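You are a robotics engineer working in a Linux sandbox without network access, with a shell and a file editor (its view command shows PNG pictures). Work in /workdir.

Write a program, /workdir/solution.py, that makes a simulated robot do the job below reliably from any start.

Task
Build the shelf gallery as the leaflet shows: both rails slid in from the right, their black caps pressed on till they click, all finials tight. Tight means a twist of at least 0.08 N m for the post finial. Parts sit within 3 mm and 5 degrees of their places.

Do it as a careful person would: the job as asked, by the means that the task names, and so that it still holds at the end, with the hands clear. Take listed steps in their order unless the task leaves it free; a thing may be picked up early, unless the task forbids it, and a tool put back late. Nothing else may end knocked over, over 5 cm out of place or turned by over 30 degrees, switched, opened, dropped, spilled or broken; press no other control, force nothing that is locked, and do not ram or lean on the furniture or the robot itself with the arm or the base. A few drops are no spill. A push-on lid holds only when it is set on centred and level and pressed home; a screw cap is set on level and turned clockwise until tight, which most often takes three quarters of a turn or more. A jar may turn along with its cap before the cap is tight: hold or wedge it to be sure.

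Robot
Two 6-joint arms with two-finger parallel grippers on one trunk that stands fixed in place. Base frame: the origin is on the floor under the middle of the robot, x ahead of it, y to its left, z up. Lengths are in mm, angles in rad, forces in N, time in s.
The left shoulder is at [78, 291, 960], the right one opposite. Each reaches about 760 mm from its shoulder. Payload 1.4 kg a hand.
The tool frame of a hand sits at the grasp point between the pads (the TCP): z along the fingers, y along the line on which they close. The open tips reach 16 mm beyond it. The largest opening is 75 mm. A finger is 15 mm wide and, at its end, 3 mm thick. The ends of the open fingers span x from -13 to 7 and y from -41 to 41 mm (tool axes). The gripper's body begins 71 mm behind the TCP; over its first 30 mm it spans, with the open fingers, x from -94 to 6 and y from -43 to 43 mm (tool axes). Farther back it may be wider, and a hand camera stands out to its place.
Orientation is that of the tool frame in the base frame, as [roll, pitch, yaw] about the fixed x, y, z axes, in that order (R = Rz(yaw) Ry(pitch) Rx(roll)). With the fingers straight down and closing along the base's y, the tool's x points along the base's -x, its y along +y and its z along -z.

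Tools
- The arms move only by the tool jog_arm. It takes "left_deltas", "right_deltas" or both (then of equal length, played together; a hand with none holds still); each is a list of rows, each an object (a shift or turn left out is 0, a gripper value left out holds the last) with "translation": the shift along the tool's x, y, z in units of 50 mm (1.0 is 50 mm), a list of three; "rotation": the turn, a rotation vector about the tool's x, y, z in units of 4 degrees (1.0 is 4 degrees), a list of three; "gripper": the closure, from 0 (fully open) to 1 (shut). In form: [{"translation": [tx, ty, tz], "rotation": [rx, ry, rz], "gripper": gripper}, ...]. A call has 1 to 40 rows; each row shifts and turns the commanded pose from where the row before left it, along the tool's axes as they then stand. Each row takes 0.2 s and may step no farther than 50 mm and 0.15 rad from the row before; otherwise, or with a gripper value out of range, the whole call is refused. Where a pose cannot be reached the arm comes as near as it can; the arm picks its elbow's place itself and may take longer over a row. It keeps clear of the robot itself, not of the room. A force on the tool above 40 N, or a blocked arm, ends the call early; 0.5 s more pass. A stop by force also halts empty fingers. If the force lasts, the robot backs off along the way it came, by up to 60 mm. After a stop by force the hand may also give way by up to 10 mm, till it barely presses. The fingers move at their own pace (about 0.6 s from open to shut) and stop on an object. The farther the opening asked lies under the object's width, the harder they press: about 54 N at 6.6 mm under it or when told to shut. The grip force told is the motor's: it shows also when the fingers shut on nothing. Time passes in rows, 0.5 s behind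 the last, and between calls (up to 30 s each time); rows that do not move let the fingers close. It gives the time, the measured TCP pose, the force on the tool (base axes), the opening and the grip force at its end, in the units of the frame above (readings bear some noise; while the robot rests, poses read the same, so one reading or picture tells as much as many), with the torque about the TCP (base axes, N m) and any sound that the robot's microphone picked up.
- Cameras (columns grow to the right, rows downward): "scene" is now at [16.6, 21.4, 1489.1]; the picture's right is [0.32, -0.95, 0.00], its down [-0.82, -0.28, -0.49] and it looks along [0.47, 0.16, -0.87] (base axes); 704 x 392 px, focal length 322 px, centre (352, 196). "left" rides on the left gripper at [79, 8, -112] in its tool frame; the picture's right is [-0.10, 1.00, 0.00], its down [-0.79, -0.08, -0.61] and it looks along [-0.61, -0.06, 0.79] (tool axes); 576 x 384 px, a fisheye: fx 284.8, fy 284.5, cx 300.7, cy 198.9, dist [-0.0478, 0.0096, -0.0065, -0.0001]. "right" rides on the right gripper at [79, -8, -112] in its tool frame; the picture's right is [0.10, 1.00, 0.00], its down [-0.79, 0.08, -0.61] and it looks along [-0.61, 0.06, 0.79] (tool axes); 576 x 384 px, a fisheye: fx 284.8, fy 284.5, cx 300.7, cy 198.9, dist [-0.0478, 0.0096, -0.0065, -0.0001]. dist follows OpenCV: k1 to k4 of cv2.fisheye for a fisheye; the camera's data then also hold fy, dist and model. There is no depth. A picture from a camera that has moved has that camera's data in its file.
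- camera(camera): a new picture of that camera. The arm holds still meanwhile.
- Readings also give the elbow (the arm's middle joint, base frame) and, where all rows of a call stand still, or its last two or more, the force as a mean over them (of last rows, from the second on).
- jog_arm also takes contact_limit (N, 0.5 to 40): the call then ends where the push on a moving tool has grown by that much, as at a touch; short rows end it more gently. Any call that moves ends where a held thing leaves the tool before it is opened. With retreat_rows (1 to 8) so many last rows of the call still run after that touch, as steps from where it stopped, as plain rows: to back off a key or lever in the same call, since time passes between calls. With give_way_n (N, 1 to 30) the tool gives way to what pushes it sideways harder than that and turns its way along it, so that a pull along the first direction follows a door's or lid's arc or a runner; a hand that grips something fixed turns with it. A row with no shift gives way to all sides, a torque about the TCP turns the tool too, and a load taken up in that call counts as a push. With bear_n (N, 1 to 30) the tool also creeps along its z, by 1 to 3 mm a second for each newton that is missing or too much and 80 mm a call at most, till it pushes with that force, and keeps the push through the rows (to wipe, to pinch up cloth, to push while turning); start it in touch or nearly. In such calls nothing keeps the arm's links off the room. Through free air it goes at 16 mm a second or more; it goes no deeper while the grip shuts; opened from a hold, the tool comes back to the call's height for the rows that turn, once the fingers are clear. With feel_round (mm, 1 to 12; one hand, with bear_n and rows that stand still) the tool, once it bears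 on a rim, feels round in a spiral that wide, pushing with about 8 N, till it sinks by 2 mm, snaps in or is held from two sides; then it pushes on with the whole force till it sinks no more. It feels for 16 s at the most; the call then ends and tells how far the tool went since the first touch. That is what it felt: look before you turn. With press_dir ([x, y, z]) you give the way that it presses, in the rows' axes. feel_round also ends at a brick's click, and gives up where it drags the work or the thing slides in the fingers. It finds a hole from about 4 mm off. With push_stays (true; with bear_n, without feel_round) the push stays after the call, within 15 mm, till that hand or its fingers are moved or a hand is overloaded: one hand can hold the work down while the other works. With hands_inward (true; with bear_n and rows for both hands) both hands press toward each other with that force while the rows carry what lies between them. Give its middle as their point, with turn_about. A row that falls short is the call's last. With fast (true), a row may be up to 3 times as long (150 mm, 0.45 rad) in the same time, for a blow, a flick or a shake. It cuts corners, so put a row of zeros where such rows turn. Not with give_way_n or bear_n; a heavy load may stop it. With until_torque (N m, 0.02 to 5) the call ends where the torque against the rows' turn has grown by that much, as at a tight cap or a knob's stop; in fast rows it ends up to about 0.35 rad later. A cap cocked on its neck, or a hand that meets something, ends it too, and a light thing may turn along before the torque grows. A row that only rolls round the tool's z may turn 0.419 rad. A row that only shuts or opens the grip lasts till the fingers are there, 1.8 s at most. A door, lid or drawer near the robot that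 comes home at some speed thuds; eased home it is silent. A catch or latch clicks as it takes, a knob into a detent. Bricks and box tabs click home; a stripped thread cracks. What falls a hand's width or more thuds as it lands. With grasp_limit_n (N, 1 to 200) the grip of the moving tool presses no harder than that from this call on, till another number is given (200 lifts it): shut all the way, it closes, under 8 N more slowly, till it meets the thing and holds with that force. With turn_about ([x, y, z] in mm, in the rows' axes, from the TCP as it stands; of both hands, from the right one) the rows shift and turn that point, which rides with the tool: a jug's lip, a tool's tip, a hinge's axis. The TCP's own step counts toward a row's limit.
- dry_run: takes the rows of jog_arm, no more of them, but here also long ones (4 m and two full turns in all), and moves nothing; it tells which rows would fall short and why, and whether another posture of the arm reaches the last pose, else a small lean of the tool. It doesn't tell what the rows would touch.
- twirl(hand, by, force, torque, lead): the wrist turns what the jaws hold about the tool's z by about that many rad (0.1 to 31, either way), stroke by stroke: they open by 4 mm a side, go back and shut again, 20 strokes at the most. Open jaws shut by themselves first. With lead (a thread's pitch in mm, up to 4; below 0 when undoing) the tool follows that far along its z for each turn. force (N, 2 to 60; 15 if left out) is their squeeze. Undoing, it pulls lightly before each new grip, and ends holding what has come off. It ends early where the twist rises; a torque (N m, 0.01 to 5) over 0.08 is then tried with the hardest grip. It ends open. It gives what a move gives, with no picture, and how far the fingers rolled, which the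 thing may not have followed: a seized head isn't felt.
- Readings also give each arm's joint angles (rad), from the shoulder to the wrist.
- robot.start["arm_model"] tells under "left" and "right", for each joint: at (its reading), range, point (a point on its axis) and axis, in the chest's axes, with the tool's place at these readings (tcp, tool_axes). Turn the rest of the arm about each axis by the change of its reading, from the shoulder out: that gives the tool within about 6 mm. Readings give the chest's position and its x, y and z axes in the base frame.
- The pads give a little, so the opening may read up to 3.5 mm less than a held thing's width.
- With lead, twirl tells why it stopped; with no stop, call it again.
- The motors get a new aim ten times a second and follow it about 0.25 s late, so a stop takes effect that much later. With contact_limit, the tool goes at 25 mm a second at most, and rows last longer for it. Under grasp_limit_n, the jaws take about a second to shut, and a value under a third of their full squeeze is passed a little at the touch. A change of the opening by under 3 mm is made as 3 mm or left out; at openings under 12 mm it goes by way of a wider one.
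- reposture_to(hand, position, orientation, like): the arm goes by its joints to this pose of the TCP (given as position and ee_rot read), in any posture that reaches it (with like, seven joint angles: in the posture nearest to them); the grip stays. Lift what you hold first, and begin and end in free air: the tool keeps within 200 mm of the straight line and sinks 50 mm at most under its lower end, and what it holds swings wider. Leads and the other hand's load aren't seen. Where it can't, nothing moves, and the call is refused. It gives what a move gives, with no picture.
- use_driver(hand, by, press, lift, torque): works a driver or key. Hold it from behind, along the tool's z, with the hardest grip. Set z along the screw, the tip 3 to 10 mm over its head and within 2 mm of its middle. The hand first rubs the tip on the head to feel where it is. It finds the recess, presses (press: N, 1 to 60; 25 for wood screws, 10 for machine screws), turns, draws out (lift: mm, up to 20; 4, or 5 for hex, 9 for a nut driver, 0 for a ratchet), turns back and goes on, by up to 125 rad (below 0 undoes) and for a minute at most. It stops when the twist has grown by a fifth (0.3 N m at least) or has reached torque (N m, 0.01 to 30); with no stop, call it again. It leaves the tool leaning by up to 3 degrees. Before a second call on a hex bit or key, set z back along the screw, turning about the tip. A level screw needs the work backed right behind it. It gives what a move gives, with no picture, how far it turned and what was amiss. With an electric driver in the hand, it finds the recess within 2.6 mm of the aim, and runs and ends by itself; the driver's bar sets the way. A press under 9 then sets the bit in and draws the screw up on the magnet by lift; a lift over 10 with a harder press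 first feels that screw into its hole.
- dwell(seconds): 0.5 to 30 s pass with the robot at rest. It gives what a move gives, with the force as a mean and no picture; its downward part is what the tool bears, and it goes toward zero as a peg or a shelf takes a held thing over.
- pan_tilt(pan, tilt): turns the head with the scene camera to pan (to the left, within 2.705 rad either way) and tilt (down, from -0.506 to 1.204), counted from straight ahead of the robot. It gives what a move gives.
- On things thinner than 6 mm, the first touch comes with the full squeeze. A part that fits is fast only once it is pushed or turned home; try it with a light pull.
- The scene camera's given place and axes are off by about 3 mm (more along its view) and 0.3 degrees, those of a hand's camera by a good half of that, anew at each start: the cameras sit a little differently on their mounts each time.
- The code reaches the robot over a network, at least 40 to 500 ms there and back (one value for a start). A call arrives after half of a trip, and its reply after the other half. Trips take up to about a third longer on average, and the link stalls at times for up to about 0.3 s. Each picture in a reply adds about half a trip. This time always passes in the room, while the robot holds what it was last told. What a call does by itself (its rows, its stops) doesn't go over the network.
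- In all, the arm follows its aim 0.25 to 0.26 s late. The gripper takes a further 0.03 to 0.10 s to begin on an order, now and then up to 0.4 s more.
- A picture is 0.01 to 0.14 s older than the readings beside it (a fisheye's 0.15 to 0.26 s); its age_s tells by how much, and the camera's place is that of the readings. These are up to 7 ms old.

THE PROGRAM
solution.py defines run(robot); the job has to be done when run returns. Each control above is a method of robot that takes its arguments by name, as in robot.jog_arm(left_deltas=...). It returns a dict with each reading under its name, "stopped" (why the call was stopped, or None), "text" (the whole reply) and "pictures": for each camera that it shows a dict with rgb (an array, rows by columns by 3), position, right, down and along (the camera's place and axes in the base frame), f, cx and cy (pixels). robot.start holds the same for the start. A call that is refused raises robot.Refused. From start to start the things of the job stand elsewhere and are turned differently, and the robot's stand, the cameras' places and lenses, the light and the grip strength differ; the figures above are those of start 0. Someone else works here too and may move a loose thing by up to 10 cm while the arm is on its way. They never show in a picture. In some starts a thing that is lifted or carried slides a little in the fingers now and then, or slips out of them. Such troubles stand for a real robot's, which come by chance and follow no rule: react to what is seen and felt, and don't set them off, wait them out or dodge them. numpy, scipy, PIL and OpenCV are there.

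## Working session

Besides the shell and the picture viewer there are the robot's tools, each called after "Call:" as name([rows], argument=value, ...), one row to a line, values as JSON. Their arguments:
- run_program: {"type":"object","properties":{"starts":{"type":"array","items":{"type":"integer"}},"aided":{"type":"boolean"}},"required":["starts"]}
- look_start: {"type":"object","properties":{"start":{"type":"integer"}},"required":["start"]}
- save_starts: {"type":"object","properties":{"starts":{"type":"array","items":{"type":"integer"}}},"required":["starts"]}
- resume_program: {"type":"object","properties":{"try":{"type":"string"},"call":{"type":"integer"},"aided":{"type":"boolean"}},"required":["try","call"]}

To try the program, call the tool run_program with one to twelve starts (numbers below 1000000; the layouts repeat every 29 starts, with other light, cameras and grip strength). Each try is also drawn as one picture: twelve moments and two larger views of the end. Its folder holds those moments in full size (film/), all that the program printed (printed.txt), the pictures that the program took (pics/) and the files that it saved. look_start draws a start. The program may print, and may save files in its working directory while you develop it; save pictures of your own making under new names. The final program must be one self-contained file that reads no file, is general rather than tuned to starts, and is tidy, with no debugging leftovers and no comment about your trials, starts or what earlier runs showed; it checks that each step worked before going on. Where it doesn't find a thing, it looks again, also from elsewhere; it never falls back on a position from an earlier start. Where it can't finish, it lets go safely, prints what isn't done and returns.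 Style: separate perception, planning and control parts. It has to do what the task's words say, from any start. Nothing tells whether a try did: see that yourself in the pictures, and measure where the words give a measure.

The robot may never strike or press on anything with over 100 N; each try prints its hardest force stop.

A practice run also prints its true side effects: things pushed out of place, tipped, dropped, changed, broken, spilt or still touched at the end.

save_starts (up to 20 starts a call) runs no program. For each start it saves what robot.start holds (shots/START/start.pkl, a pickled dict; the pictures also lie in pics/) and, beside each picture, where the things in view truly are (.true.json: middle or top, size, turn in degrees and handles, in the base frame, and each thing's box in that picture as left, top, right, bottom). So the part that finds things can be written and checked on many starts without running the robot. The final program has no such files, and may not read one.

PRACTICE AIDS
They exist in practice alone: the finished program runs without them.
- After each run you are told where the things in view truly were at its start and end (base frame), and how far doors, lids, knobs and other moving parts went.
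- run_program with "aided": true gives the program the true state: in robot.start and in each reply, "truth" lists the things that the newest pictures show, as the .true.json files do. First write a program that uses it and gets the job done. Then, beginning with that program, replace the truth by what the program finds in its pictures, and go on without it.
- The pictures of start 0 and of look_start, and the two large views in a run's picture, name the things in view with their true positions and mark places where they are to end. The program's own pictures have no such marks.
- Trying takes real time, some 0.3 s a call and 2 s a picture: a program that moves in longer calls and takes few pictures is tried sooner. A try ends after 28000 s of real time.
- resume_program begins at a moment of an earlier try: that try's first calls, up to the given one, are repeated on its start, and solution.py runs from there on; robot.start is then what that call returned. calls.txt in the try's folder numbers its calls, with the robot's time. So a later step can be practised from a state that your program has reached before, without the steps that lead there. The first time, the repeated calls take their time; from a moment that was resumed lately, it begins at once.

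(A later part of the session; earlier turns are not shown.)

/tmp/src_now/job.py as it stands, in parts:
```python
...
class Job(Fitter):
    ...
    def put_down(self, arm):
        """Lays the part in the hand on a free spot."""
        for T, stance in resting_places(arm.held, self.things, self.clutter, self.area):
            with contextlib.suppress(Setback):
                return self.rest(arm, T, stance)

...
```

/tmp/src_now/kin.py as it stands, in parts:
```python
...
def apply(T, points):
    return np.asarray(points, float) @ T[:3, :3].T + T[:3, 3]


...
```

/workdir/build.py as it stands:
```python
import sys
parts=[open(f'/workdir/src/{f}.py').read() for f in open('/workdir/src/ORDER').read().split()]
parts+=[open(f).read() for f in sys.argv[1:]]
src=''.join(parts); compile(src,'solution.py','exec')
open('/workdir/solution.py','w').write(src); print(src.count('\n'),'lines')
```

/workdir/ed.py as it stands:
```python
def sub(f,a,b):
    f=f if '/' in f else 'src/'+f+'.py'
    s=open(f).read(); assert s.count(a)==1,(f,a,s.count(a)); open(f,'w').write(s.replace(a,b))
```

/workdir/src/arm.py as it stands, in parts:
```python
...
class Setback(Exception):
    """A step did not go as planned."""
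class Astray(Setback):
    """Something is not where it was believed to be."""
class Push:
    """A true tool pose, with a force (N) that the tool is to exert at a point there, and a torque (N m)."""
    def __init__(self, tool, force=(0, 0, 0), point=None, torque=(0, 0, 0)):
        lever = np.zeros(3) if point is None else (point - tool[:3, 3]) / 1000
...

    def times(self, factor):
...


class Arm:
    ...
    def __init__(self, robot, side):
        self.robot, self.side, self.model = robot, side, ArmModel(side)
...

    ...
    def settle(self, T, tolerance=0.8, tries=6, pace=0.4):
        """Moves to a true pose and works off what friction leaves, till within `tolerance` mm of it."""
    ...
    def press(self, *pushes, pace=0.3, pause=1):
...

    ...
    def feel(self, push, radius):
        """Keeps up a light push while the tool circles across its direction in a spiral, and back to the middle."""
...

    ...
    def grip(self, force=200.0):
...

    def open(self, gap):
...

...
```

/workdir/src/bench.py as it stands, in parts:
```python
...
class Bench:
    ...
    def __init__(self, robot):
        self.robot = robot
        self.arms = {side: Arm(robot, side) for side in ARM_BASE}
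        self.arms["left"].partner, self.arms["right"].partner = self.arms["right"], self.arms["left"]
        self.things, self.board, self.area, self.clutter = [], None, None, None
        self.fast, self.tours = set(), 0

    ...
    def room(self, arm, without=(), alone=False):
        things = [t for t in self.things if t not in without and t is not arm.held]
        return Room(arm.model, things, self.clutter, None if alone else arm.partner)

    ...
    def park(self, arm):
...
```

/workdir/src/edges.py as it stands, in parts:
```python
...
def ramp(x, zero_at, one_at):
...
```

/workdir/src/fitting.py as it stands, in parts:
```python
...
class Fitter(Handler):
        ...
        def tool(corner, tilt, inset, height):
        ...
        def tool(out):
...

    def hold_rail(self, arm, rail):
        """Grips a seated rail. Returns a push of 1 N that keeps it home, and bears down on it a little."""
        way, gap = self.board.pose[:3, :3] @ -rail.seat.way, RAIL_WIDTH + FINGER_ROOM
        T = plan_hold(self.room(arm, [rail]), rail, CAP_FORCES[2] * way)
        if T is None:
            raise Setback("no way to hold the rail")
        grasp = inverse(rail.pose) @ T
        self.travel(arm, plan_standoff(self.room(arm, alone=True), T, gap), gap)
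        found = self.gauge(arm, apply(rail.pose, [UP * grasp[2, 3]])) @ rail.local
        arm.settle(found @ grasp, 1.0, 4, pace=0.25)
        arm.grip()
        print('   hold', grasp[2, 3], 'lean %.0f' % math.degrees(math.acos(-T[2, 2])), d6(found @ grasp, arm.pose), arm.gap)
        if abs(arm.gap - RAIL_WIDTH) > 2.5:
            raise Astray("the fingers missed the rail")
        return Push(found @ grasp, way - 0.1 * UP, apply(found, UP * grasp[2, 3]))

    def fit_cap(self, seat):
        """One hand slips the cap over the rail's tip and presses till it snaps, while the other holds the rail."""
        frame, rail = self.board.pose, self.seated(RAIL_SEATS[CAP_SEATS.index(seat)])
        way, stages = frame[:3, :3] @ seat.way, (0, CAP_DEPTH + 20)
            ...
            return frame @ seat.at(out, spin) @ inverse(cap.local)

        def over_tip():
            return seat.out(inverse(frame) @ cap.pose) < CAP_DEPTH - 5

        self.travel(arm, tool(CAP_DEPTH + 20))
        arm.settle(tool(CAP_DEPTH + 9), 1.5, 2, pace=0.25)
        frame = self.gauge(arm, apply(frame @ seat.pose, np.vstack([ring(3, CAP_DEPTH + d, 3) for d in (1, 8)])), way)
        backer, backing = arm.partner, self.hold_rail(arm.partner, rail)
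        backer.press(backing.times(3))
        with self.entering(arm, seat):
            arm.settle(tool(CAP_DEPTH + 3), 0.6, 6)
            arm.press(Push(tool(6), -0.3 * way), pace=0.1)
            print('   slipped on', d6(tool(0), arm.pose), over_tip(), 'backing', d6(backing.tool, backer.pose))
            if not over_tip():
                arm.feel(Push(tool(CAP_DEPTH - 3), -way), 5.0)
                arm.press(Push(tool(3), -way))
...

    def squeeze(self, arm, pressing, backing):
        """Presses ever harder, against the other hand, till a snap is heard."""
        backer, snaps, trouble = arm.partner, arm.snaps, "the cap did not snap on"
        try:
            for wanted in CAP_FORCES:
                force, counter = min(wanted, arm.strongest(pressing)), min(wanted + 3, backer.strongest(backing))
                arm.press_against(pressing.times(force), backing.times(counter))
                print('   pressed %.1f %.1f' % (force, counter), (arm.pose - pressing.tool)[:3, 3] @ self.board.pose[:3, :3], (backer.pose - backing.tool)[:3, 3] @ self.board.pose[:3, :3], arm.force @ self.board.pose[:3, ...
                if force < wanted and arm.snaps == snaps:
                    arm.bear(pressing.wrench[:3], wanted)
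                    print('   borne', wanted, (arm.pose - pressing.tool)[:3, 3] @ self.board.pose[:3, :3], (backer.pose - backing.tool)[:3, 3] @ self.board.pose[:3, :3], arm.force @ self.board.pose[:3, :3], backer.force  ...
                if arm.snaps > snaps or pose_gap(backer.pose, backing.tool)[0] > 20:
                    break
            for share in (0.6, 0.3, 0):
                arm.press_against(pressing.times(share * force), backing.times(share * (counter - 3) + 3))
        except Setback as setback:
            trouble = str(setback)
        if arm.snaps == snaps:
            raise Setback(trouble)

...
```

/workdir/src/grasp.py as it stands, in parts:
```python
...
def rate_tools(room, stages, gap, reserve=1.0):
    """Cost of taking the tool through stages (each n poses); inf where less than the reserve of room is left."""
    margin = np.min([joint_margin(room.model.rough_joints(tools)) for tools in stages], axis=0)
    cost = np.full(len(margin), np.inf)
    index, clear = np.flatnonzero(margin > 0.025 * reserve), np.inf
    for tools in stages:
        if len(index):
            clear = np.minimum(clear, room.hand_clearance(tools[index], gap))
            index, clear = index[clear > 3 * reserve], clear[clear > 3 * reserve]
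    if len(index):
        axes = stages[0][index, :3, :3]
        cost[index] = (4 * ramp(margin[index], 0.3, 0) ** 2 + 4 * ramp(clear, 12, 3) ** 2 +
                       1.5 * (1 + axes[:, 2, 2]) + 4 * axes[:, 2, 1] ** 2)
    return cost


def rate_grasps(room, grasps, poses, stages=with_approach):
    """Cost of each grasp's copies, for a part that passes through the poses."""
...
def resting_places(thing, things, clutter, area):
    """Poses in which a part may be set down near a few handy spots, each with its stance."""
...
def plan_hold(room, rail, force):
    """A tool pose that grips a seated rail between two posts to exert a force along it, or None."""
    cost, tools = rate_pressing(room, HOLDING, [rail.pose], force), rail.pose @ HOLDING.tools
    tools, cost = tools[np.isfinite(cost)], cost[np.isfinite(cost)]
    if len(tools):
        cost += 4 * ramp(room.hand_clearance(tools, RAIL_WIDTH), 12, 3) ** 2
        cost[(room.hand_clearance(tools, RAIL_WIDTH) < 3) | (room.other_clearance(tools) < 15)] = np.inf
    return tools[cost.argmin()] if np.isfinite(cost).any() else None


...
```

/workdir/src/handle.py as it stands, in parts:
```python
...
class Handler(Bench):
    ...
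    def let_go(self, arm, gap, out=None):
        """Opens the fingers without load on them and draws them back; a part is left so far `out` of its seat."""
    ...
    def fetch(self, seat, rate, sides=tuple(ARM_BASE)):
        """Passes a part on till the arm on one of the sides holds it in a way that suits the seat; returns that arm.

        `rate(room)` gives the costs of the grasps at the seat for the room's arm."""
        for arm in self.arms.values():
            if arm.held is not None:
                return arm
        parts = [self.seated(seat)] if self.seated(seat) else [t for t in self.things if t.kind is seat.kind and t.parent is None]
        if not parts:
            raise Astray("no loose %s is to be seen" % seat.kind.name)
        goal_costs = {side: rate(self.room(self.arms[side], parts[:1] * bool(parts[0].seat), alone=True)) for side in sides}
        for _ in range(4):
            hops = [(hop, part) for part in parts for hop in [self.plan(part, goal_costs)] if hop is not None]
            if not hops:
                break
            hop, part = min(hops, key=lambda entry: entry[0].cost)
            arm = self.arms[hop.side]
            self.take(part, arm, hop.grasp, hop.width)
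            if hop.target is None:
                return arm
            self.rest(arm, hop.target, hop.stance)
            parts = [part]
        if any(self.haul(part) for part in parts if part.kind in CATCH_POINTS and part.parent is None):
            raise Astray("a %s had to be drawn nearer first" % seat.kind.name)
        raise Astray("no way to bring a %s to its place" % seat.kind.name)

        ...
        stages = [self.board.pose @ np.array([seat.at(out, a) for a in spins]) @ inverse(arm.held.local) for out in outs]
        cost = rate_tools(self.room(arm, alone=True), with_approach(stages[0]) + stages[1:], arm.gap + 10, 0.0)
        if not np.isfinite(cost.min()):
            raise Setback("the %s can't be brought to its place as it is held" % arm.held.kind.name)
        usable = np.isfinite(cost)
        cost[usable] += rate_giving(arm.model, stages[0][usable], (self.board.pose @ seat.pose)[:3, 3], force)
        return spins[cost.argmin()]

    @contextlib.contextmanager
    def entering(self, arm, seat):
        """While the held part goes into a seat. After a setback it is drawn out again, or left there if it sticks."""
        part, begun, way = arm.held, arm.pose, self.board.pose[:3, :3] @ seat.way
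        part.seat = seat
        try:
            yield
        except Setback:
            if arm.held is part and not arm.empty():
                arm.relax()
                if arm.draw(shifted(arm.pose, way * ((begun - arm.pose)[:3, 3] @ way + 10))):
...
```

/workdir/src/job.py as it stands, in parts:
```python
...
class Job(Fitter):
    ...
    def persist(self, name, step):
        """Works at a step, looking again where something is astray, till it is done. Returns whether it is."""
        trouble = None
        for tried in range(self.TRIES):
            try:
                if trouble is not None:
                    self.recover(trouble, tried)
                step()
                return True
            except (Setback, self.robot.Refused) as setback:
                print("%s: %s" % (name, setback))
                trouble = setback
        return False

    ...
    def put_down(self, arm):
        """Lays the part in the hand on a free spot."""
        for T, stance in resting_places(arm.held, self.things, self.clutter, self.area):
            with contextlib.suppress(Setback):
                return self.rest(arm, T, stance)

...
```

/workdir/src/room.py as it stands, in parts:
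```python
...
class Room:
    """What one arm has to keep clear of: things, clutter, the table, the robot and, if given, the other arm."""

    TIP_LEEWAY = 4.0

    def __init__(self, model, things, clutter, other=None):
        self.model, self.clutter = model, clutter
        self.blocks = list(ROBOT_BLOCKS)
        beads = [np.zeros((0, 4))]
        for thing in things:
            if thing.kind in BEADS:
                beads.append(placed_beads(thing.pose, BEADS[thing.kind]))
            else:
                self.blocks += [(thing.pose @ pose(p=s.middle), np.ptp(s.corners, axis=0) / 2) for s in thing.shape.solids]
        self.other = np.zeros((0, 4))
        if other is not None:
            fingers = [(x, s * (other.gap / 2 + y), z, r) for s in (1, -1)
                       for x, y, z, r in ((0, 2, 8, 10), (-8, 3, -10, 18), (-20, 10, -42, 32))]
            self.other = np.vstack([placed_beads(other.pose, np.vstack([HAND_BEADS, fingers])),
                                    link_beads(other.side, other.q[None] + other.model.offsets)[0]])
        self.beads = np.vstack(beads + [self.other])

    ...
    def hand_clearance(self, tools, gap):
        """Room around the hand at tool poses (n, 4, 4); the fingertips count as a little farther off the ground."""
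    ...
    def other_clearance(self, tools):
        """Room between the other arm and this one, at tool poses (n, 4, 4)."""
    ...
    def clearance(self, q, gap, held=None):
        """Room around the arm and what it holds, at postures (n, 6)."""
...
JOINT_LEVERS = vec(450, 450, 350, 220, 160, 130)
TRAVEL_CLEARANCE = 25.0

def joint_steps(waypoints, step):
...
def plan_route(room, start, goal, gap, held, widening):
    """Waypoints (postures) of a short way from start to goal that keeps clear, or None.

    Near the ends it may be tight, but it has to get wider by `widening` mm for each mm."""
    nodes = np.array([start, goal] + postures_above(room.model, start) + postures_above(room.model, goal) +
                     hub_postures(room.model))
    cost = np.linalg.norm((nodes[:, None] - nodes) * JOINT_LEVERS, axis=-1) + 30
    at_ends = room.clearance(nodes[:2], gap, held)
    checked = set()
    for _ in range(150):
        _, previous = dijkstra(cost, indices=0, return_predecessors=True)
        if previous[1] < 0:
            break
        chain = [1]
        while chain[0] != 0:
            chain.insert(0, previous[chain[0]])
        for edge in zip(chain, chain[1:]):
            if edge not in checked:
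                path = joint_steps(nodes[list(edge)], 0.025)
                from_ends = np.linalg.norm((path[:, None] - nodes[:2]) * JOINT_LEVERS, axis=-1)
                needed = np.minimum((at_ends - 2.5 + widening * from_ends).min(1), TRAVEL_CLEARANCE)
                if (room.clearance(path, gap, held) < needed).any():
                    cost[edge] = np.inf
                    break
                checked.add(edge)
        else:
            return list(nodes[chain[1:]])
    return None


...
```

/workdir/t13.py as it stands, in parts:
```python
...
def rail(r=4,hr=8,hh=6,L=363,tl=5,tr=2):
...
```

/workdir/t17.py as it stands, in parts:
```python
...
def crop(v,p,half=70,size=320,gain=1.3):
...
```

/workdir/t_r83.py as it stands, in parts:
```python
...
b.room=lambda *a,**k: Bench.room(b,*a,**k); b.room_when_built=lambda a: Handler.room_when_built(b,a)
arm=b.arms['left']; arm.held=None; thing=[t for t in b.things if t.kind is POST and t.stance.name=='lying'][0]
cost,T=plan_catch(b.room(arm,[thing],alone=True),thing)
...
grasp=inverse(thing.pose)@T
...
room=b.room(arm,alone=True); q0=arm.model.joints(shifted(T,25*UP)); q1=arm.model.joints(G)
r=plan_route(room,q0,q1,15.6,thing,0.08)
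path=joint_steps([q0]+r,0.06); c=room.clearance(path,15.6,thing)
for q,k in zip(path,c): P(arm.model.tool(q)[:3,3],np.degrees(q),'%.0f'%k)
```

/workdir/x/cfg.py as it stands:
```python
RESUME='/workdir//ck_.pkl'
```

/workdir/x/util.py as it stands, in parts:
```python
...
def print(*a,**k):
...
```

Call:
resume_program(try="044_start83", call=50, aided=true)

```text
start 83: the program ran to its end; ended at 103 s after 1 calls; force stops 0; side effects: gal block was pushed out of place; gal post1 is still touched; picture: runs/045_start83/film.png
truly, at the start (base frame, mm): oak shelf board middle [556.0, 264.0, 742.0], turned 101.0 degrees; gallery post middle [378.0, 594.0, 778.0], turned -28.0 degrees; gallery post middle [510.0, 707.0, 740.0], turned -143.0 degrees; gallery post middle [692.0, 505.0, 778.0], turned -21.0 degrees; gallery post middle [339.0, 318.0, 778.0], turned -55.0 degrees; gallery post middle [379.0, 521.0, 778.0], turned 92.0 degrees; gallery rail middle [350.0, 103.0, 750.0], turned -179.0 degrees; gallery rail middle [400.0, 104.0, 750.0], turned -179.0 degrees; post finial middle [489.0, -88.0, 740.0], turned 68.0 degrees; post finial middle [453.0, -143.0, 740.0], turned -156.0 degrees; post finial middle [489.0, -202.0, 740.0], turned 90.0 degrees; post finial middle [492.0, 9.0, 740.0], turned 52.0 degrees; post finial middle [571.0, -40.0, 740.0], turned -57.0 degrees; rail end cap middle [349.0, 419.0, 746.0], turned -158.0 degrees; rail end cap middle [395.0, 438.0, 746.0], turned -158.0 degrees; end cap rest middle [373.0, 429.0, 735.0], turned -68.0 degrees
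truly, at the end (base frame, mm): oak shelf board middle [549.0, 179.0, 742.0], turned 104.0 degrees; gallery post middle [378.0, 594.0, 778.0], turned -28.0 degrees; gallery post middle [602.0, 527.0, 779.0], turned 154.0 degrees; gallery post middle [692.0, 505.0, 778.0], turned -21.0 degrees; gallery post middle [339.0, 318.0, 778.0], turned -55.0 degrees; gallery post middle [379.0, 521.0, 778.0], turned 92.0 degrees; gallery rail middle [350.0, 103.0, 750.0], turned -179.0 degrees; gallery rail middle [400.0, 104.0, 750.0], turned -179.0 degrees; post finial middle [489.0, -88.0, 740.0], turned 68.0 degrees; post finial middle [453.0, -143.0, 740.0], turned -156.0 degrees; post finial middle [489.0, -202.0, 740.0], turned 90.0 degrees; post finial middle [492.0, 9.0, 740.0], turned 52.0 degrees; post finial middle [569.0, -42.0, 740.0], turned -120.0 degrees; rail end cap middle [349.0, 419.0, 746.0], turned -158.0 degrees; rail end cap middle [395.0, 438.0, 746.0], turned -158.0 degrees; post holder middle [527.0, 467.0, 751.0], turned -124.0 degrees
[615.4, 526.0, 785.1] [5.4, 5.8, -4.0] [('oak shelf board', [549.0, 179.0, 742.0], 104.0), ('post holder', [527.0, 467.0, 751.0], -124.0)]
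```

```bash
cd /workdir && cat > solution.py <<'E'
def run(robot):
    s = robot.start
    print(s["left_position"], s["left_ee_rot"], s["left_joint angles"], s["text"][:700])
    r = robot.camera(camera="scene")
    r = robot.camera(camera="left")
    r = robot.camera(camera="right")
E
```

```text
(no output)
```

Call:
resume_program(try="044_start83", call=50)

```text
start 83: the program ran to its end; ended at 104 s after 3 calls; force stops 0; side effects: gal block was pushed out of place; gal post1 is still touched; picture: runs/046_start83/film.png
truly, at the start (base frame, mm): oak shelf board middle [556.0, 264.0, 742.0], turned 101.0 degrees; gallery post middle [378.0, 594.0, 778.0], turned -28.0 degrees; gallery post middle [510.0, 707.0, 740.0], turned -143.0 degrees; gallery post middle [692.0, 505.0, 778.0], turned -21.0 degrees; gallery post middle [339.0, 318.0, 778.0], turned -55.0 degrees; gallery post middle [379.0, 521.0, 778.0], turned 92.0 degrees; gallery rail middle [350.0, 103.0, 750.0], turned -179.0 degrees; gallery rail middle [400.0, 104.0, 750.0], turned -179.0 degrees; post finial middle [489.0, -88.0, 740.0], turned 68.0 degrees; post finial middle [453.0, -143.0, 740.0], turned -156.0 degrees; post finial middle [489.0, -202.0, 740.0], turned 90.0 degrees; post finial middle [492.0, 9.0, 740.0], turned 52.0 degrees; post finial middle [571.0, -40.0, 740.0], turned -57.0 degrees; rail end cap middle [349.0, 419.0, 746.0], turned -158.0 degrees; rail end cap middle [395.0, 438.0, 746.0], turned -158.0 degrees; end cap rest middle [373.0, 429.0, 735.0], turned -68.0 degrees
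truly, at the end (base frame, mm): oak shelf board middle [549.0, 179.0, 742.0], turned 104.0 degrees; gallery post middle [602.0, 527.0, 779.0], turned 154.0 degrees; gallery post middle [692.0, 505.0, 778.0], turned -21.0 degrees; gallery post middle [339.0, 318.0, 778.0], turned -55.0 degrees; gallery post middle [379.0, 521.0, 778.0], turned 92.0 degrees; gallery rail middle [350.0, 103.0, 750.0], turned -179.0 degrees; gallery rail middle [400.0, 104.0, 750.0], turned -179.0 degrees; post finial middle [489.0, -88.0, 740.0], turned 68.0 degrees; post finial middle [453.0, -143.0, 740.0], turned -156.0 degrees; post finial middle [489.0, -202.0, 740.0], turned 90.0 degrees; post finial middle [492.0, 9.0, 740.0], turned 52.0 degrees; post finial middle [569.0, -42.0, 740.0], turned -120.0 degrees; rail end cap middle [349.0, 419.0, 746.0], turned -158.0 degrees; rail end cap middle [395.0, 438.0, 746.0], turned -158.0 degrees; post holder middle [526.0, 467.0, 751.0], turned -124.0 degrees; brasswork carton middle [850.0, 620.0, 765.0], turned -85.0 degrees
[615.4, 526.0, 785.1] [3.096, 0.667, -3.051] [-0.41, 1.063, 0.0, 1.1, 0.326, 1.421, -0.251] time: 102.9
left_position: [615.4, 526.0, 785.1]
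left_ee_rot: [3.096, 0.667, -3.051]
left_wrist_force: [5.4, 5.8, -4.0]
left_torque: [0.06, -0.09, -0.18]
left_finger_gap: 15.6
left_finger_force: 54.4
left_joint angles: [-0.41, 1.063, 0.0, 1.1, 0.326, 1.421, -0.251]
left_elbow: [289.9, 400.0, 1088.2]
right_position: [376.2, -330.1, 897.6]
right_ee_rot: [3.135, 0.253, -3.049]
right_wrist_force: [1.5, 0.0, -0.4]
right_torque: [0.0, 0.06, 0.01]
right_finger_gap: 75.0
right_finger_force: 0.1
right_joint angles: [-0.098, 0.157, 0.0, 1.974, 0.763, 1.517, -0.183]
right_elbow: [121.1, -305.9, 1221.0]
left joints allow a turn about the tool's z of: [1.745, -2.269]
chest position: [0.2, 0.1, 960.0]
che
```

```bash
cd /workdir && ls runs/046_start83/pics/*.png | tail -3; python - <<'E'
from PIL import Image
import glob
f=sorted(glob.glob('/workdir/runs/046_start83/pics/*_scene.png'))[-1]; g=sorted(glob.glob('/workdir/runs/046_start83/pics/*_left.png'))[-1]
a=Image.open(f).crop((60,60,360,260)).resize((600,400),Image.BICUBIC); b=Image.open(g)
im=Image.new('RGB',(1176,400)); im.paste(a,(0,0)); im.paste(b,(600,0)); im.save('/workdir/v/a.png')
E
```

```text
runs/046_start83/pics/067_scene.png
runs/046_start83/pics/068_left.png
runs/046_start83/pics/069_right.png
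```

View /workdir/v/a.png

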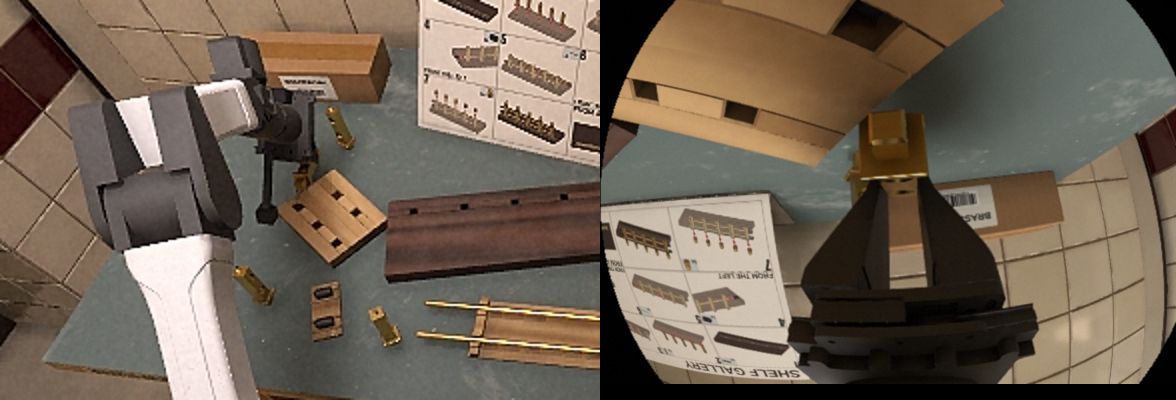

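```bash
cd /workdir && python - <<'E'
from ed import sub
# routes prefer room
sub('room','''    """Waypoints (postures) of a short way from start to goal that keeps clear, or None.

    Near the ends it may be tight, but it has to get wider by `widening` mm for each mm."""''','''    """Waypoints (postures) of a short and roomy way from start to goal, or None.

    Near the ends it may be tight, but it has to get wider by `widening` mm for each mm."""''')
sub('room','''    checked = set()
    for _ in range(150):
        _, previous = dijkstra(cost, indices=0, return_predecessors=True)
        if previous[1] < 0:
            break
        chain = [1]
        while chain[0] != 0:
            chain.insert(0, previous[chain[0]])
        for edge in zip(chain, chain[1:]):
            if edge not in checked:
                path = joint_steps(nodes[list(edge)], 0.025)
                from_ends = np.linalg.norm((path[:, None] - nodes[:2]) * JOINT_LEVERS, axis=-1)
                needed = np.minimum((at_ends - 2.5 + widening * from_ends).min(1), TRAVEL_CLEARANCE)
                if (room.clearance(path, gap, held) < needed).any():
                    cost[edge] = np.inf
                    break
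                checked.add(edge)
        else:
            return list(nodes[chain[1:]])
    return None
''','''    checked = set()
    for _ in range(250):
        _, previous = dijkstra(cost, indices=0, return_predecessors=True)
        if previous[1] < 0:
            break
        chain = [1]
        while chain[0] != 0:
            chain.insert(0, previous[chain[0]])
        edges = [edge for edge in zip(chain, chain[1:]) if edge not in checked]
        if not edges:
            return list(nodes[chain[1:]])
        edge = min(edges, key=lambda edge: cost[edge])
        path = joint_steps(nodes[list(edge)], 0.025)
        from_ends = np.linalg.norm((path[:, None] - nodes[:2]) * JOINT_LEVERS, axis=-1)
        needed = np.minimum((at_ends - 2.5 + widening * from_ends).min(1), TRAVEL_CLEARANCE)
        clear = room.clearance(path, gap, held)
        cost[edge] *= np.inf if (clear < needed).any() else 1 + 4 * ramp(clear, ROOMY, TRAVEL_CLEARANCE / 2).mean()
        checked.add(edge)
    return None
''')
sub('room','TRAVEL_CLEARANCE = 25.0','TRAVEL_CLEARANCE, ROOMY = 25.0, 50.0')
# shunned poses
sub('room','''    """What one arm has to keep clear of: things, clutter, the table, the robot and, if given, the other arm."""''','''    """What one arm has to keep clear of: things, clutter, the table, the robot and, if given, the other arm.

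    `shunned` are tool poses at which things went wrong."""''')
sub('room','''    def __init__(self, model, things, clutter, other=None):
        self.model, self.clutter = model, clutter''','''    def __init__(self, model, things, clutter, other=None, shunned=()):
        self.model, self.clutter, self.shunned = model, clutter, shunned''')
sub('grasp','''                       1.5 * (1 + axes[:, 2, 2]) + 4 * axes[:, 2, 1] ** 2)
''','''                       1.5 * (1 + axes[:, 2, 2]) + 4 * axes[:, 2, 1] ** 2)
        for T in room.shunned:
            near = np.linalg.norm(stages[0][index, :3, 3] - T[:3, 3], axis=1) < 120
            cost[index] += near * ramp((axes * T[:3, :3]).sum((1, 2)), 2.6, 2.95)
''')
sub('bench','None if alone else arm.partner)','None if alone else arm.partner, self.shunned)')
sub('bench','self.fast, self.tours = set(), 0','self.fast, self.shunned, self.tours = set(), [], 0')
sub('job','''        trouble = None
        for tried in range(self.TRIES):''','''        trouble, self.shunned = None, []
        for tried in range(self.TRIES):''')
sub('job','''        for arm in self.arms.values():
            self.clear(arm)
        holders''','''        for arm in self.arms.values():
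            self.shunned.append(arm.pose)
            self.clear(arm)
        holders''')
sub('job','''        for arm in self.arms.values():
            if arm.held is not None:
                self.put_down(arm)
        far =''','''        for arm in self.arms.values():
            self.put_down(arm)
        far =''')
sub('job','''        """Lays the part in the hand on a free spot."""
        for T, stance in resting_places(arm.held, self.things, self.clutter, self.area):
''','''        """Lays the part in the hand, if any, on a free spot."""
        for T, stance in resting_places(arm.held, self.things, self.clutter, self.area) if arm.held else ():
''')
sub('job','''        for arm in self.arms.values():
            with contextlib.suppress(Setback, self.robot.Refused):
                self.clear(arm)
                if arm.held is not None:
                    self.put_down(arm)
        for arm in self.arms.values():
            with contextlib.suppress(Setback, self.robot.Refused):
                self.park(arm)
''','''        for step, arm in itertools.product((self.clear, self.put_down, self.park), self.arms.values()):
            with contextlib.suppress(Setback, self.robot.Refused):
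                step(arm)
''')
# hold
sub('grasp','''        cost += 4 * ramp(room.hand_clearance(tools, RAIL_WIDTH), 12, 3) ** 2
        cost[(room.hand_clearance(tools, RAIL_WIDTH) < 3) | (room.other_clearance(tools) < 15)] = np.inf''','''        cost[(room.hand_clearance(tools, RAIL_WIDTH) < 8.5) | (room.other_clearance(tools) < 15)] = np.inf''')
sub('fitting','''    def hold_rail(self, arm, rail):
        """Grips a seated rail. Returns a push of 1 N that keeps it home, and bears down on it a little."""''','''    @contextlib.contextmanager
    def holding(self, arm, rail):
        """While the arm grips a seated rail. Yields a push of 1 N that keeps it home and bears down on it a little."""''')
sub('fitting','''        arm.grip()
        print('   hold', grasp[2, 3], 'lean %.0f' % math.degrees(math.acos(-T[2, 2])), d6(found @ grasp, arm.pose), arm.gap)
        if abs(arm.gap - RAIL_WIDTH) > 2.5:
            raise Astray("the fingers missed the rail")
        return Push(found @ grasp, way - 0.1 * UP, apply(found, UP * grasp[2, 3]))
''','''        try:
            arm.grip()
            print('   hold', grasp[2, 3], 'lean %.0f' % math.degrees(math.acos(-T[2, 2])), d6(found @ grasp, arm.pose), arm.gap)
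            if abs(arm.gap - RAIL_WIDTH) > 2.5:
                raise Setback("the fingers missed the rail")
            yield Push(found @ grasp, way - 0.1 * UP, apply(found, UP * grasp[2, 3]))
        finally:
            self.let_go(arm, gap)
''')
s=open('src/fitting.py').read()
a=s.index('        backer, backing = arm.partner, self.hold_rail'); b=s.index('    def squeeze')
s=s[:a]+'''        with self.holding(arm.partner, rail) as backing:
            arm.partner.press(backing.times(3))
            with self.entering(arm, seat):
                arm.settle(tool(CAP_DEPTH + 3), 0.6, 6)
                arm.press(Push(tool(6), -0.3 * way), pace=0.1)
                print('   slipped on', d6(tool(0), arm.pose), over_tip(), 'backing', d6(backing.tool, arm.partner.pose))
                if not over_tip():
                    arm.feel(Push(tool(CAP_DEPTH - 3), -way), 5.0)
                    arm.press(Push(tool(3), -way))
                if not over_tip():
                    raise Setback("the cap does not go over the rail's tip")
                self.squeeze(arm, Push(tool(0), -way, apply(frame @ seat.pose, UP * CAP_DEPTH)), backing)
            self.fast.add(seat)
            self.let_go(arm, 30.0, 0.0)

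'''+s[b:]
open('src/fitting.py','w').write(s)
E
python build.py; python t_hold.py | cut -c1-130; sed -i 's/^arm=b.arms/b.shunned=[]\narm=b.arms/; s/^r=plan_route(room,q0,q1,15.6,thing,0.08)/import time; t0=time.time(); q0=arm.model.joints(shifted(T,15*UP)); r=plan_route(room,q0,q1,15.6,thing,0.08); P(time.time()-t0)/; s/joint_steps(\[q0\]+r,0.06)/joint_steps([q0]+r,0.2)/' t_r83.py; python t_r83.py
```

```text
2735 lines
0 | right z=127 lean 68 clear 11.5 give 5.9 marg 0.39 (0.1s) | right z=44 lean 21 clear 9.5 give 8.3 marg 0.36 (0.1s)
1 | right z=46 lean 52 clear 10.1 give 9.1 marg 0.66 (0.1s) | right z=44 lean 24 clear 9.4 give 8.5 marg 0.25 (0.2s)
2 | right z=46 lean 52 clear 10.1 give 8.0 marg 0.87 (0.1s) | right z=44 lean 21 clear 9.5 give 6.8 marg 0.41 (0.2s)
3 | left z=46 lean 52 clear 10.1 give 7.8 marg 0.82 (0.1s) | left z=44 lean 21 clear 9.5 give 6.5 marg 0.48 (0.2s)
4 | right z=65 lean 48 clear 9.0 give 7.9 marg 0.32 (0.1s) | right z=64 lean 8 clear 12.8 give 7.3 marg 0.28 (0.3s)
5 | left z=64 lean 64 clear 10.5 give 6.8 marg 0.31 (0.1s) | left z=64 lean 0 clear 13.1 give 6.5 marg 0.22 (0.4s)
6 | right z=46 lean 52 clear 10.1 give 7.5 marg 0.63 (0.1s) | right z=44 lean 24 clear 9.4 give 5.8 marg 0.53 (0.3s)
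7 | right z=46 lean 52 clear 10.1 give 7.7 marg 0.76 (0.1s) | right z=44 lean 21 clear 9.5 give 6.3 marg 0.48 (0.3s)
8 | right z=126 lean 60 clear 11.7 give 6.7 marg 0.56 (0.1s) | right z=44 lean 24 clear 9.4 give 6.9 marg 0.26 (0.2s)
9 | left z=65 lean 48 clear 9.0 give 8.1 marg 0.42 (0.1s) | left z=64 lean 16 clear 13.1 give 7.7 marg 0.37 (0.3s)
10 | right z=46 lean 52 clear 10.1 give 7.6 marg 0.72 (0.1s) | right z=44 lean 24 clear 9.4 give 6.0 marg 0.50 (0.2s)
11 | right z=46 lean 52 clear 10.1 give 8.7 marg 0.77 (0.1s) | right z=44 lean 24 clear 9.4 give 8.0 marg 0.39 (0.3s)
12 | right z=126 lean 52 clear 10.1 give 7.3 marg 0.63 (0.1s) | right z=44 lean 29 clear 9.4 give 6.2 marg 0.42 (0.2s)
13 | right z=126 lean 52 clear 10.1 give 8.3 marg 0.38 (0.1s) | right z=44 lean 24 clear 9.4 give 8.5 marg 0.31 (0.2s)
14 | right z=46 lean 52 clear 10.1 give 7.1 marg 0.59 (0.1s) | right z=64 lean 8 clear 12.8 give 5.4 marg 0.25 (0.4s)
15 | right z=128 lean 68 clear 11.4 give 6.4 marg 0.33 (0.1s) | right z=44 lean 24 clear 9.4 give 8.7 marg 0.36 (0.2s)
16 | right z=46 lean 52 clear 10.1 give 7.5 marg 0.67 (0.1s) | right z=44 lean 24 clear 9.4 give 5.9 marg 0.47 (0.3s)
17 | right z=48 lean 68 clear 11.5 give 4.4 marg 0.28 (0.0s) | right z=48 lean 68 clear 14.5 give 4.2 marg 0.29 (0.1s)
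18 | left z=65 lean 48 clear 9.0 give 6.8 marg 0.46 (0.1s) | left z=64 lean 0 clear 13.1 give 6.4 marg 0.34 (0.4s)
19 | right z=46 lean 52 clear 10.1 give 7.5 marg 0.59 (0.1s) | right z=44 lean 24 clear 9.4 give 5.7 marg 0.59 (0.3s)
20 | right z=46 lean 52 clear 10.1 give 8.6 marg 0.70 (0.1s) | right z=44 lean 21 clear 9.5 give 7.8 marg 0.22 (0.2s)
21 | right z=46 lean 52 clear 10.1 give 8.9 marg 0.72 (0.1s) | right z=44 lean 24 clear 9.4 give 8.2 marg 0.33 (0.2s)
22 | left z=46 lean 52 clear 10.1 give 8.6 marg 0.73 (0.1s) | left z=44 lean 21 clear 9.5 give 7.7 marg 0.25 (0.2s)
23 | right z=46 lean 52 clear 10.1 give 8.2 marg 0.48 (0.1s) | right z=50 lean 76 clear 9.9 give 4.7 marg 0.27 (0.1s)
24 | right z=127 lean 68 clear 11.5 give 5.2 marg 0.46 (0.1s) | right z=44 lean 29 clear 9.4 give 6.1 marg 0.42 (0.2s)
25 | left z=65 lean 48 clear 9.0 give 7.5 marg 0.50 (0.1s) | left z=64 lean 8 clear 12.8 give 7.1 marg 0.32 (0.3s)
26 | right z=128 lean 68 clear 11.5 give 6.2 marg 0.34 (0.1s) | right z=44 lean 21 clear 9.5 give 8.2 marg 0.25 (0.2s)
27 | right z=128 lean 68 clear 11.5 give 6.0 marg 0.53 (0.1s) | right z=44 lean 24 clear 9.4 give 6.7 marg 0.28 (0.2s)
28 | left z=65 lean 48 clear 9.0 give 7.1 marg 0.35 (0.2s) | left z=64 lean 0 clear 13.1 give 6.5 marg 0.32 (0.4s)
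[517.1 712.6 748. ] [ 295.3 -125.8  773. ]
0.8560676574707031
[517.1 712.6 763.1] [44.6 67.6 55.7 18.3 11.6 13. ] 13
[520.6 716.1 804. ] [44.5 65.6 50.  26.2 11.6 13. ] 20
[520.7 716.2 845.7] [44.5 63.6 44.3 34.1 11.6 13. ] 56
[517.3 712.9 887.6] [44.5 61.6 38.5 42.  11.6 12.9] 96
[584.6 610.3 884.8] [33.1 58.2 45.9 38.1 11.7 12.9] 98
[627.8 496.9 881.3] [21.7 54.7 53.2 34.2 11.8 12.9] 51
[645.3 378.7 877.2] [10.3 51.3 60.5 30.2 11.9 12.9] 108
[636.9 261.7 872.4] [-1.1 47.9 67.9 26.3 12.  12.9] 103
[604.  151.6 867. ] [-12.4  44.4  75.2  22.4  12.1  12.9] 97
[549.3  53.9 861.1] [-23.8  41.   82.5  18.5  12.2  12.9] 69
[476.6 -27.2 854.8] [-35.2  37.6  89.8  14.5  12.4  13. ] 69
[390.5 -88.3 848.1] [-46.6  34.2  97.2  10.6  12.5  13. ] 52
[ 296.4 -127.3  841.1] [-58.   30.7 104.5   6.7  12.6  13. ] 70
[ 296.8 -128.1  806.6] [-58.1  35.1 106.7  -0.2  12.6  12.9] 51
[ 295.3 -125.8  773.1] [-58.1  39.4 108.9  -7.   12.6  12.9] 26
```

```bash
cd /workdir && ls && cat b.sh && cat lg.sh && wc -l src/*
```

```text
b.sh
build.py
bx.sh
dev.py
ed.py
kin0.py
kin1.py
layouts.py
lg.sh
log.txt
mont.py
pics
rp.py
rs.py
runs
rv.py
shapefit.py
shots
solution.py
src
src_bak1
src_bak2
src_bak3
src_bak4
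src_bak5
start0
stats.py
sv.py
t1.py
t10.py
t11.py
t12.py
t13.py
t14.py
t15.py
t16.py
t17.py
t18.py
t19.py
t2.py
t20.py
t21.py
t22.py
t23.py
t24.py
t25.py
t26.py
t27.py
t28.py
t29.py
t3.py
t30.py
t31.py
t32.py
t33.py
t34.py
t35.py
t36.py
t4.py
t40.py
t41.py
t42.py
t5.py
t6.py
t7.py
t8.py
t9.py
t_hold.py
t_mem.py
t_r83.py
v
wl.py
worlds.pkl
x
#!/bin/bash
# b.sh [runs/NNN_startS call]
cd /workdir; echo "RESUME='/workdir/$1/ck_$2.pkl'" > x/cfg.py; python build.py x/util.py x/cfg.py
#!/bin/bash
# lg.sh RUN : setbacks of each start;  lg.sh RUN START from to : log lines
cd /workdir
if [ -z "$2" ]; then for d in runs/$1_start*; do echo "== $d $(tail -1 $d/log.txt | cut -c1-90)"; grep -E "^\[[0-9]+\] ([a-z][a-z0-9 ]*: |CRASH|FAILED| +MOVED| +! (stopped|heard: [^s]))" $d/log.txt | grep -v "Not done" | cut -c1-130 | head -${N:-12}; done
else awk -F'[][]' -v a=$3 -v b=$4 '$2>=a && $2<=b' runs/$1_start$2/log.txt | grep -v refind | cut -c1-${W:-170}; fi
     1 src/ORDER
   241 src/arm.py
   182 src/bench.py
   142 src/calib.py
    36 src/cam.py
   218 src/edges.py
   302 src/fitting.py
   255 src/grasp.py
   189 src/handle.py
   103 src/job.py
   189 src/kin.py
    85 src/parts.py
   227 src/room.py
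   422 src/scene.py
   144 src/solid.py
  2736 total
```

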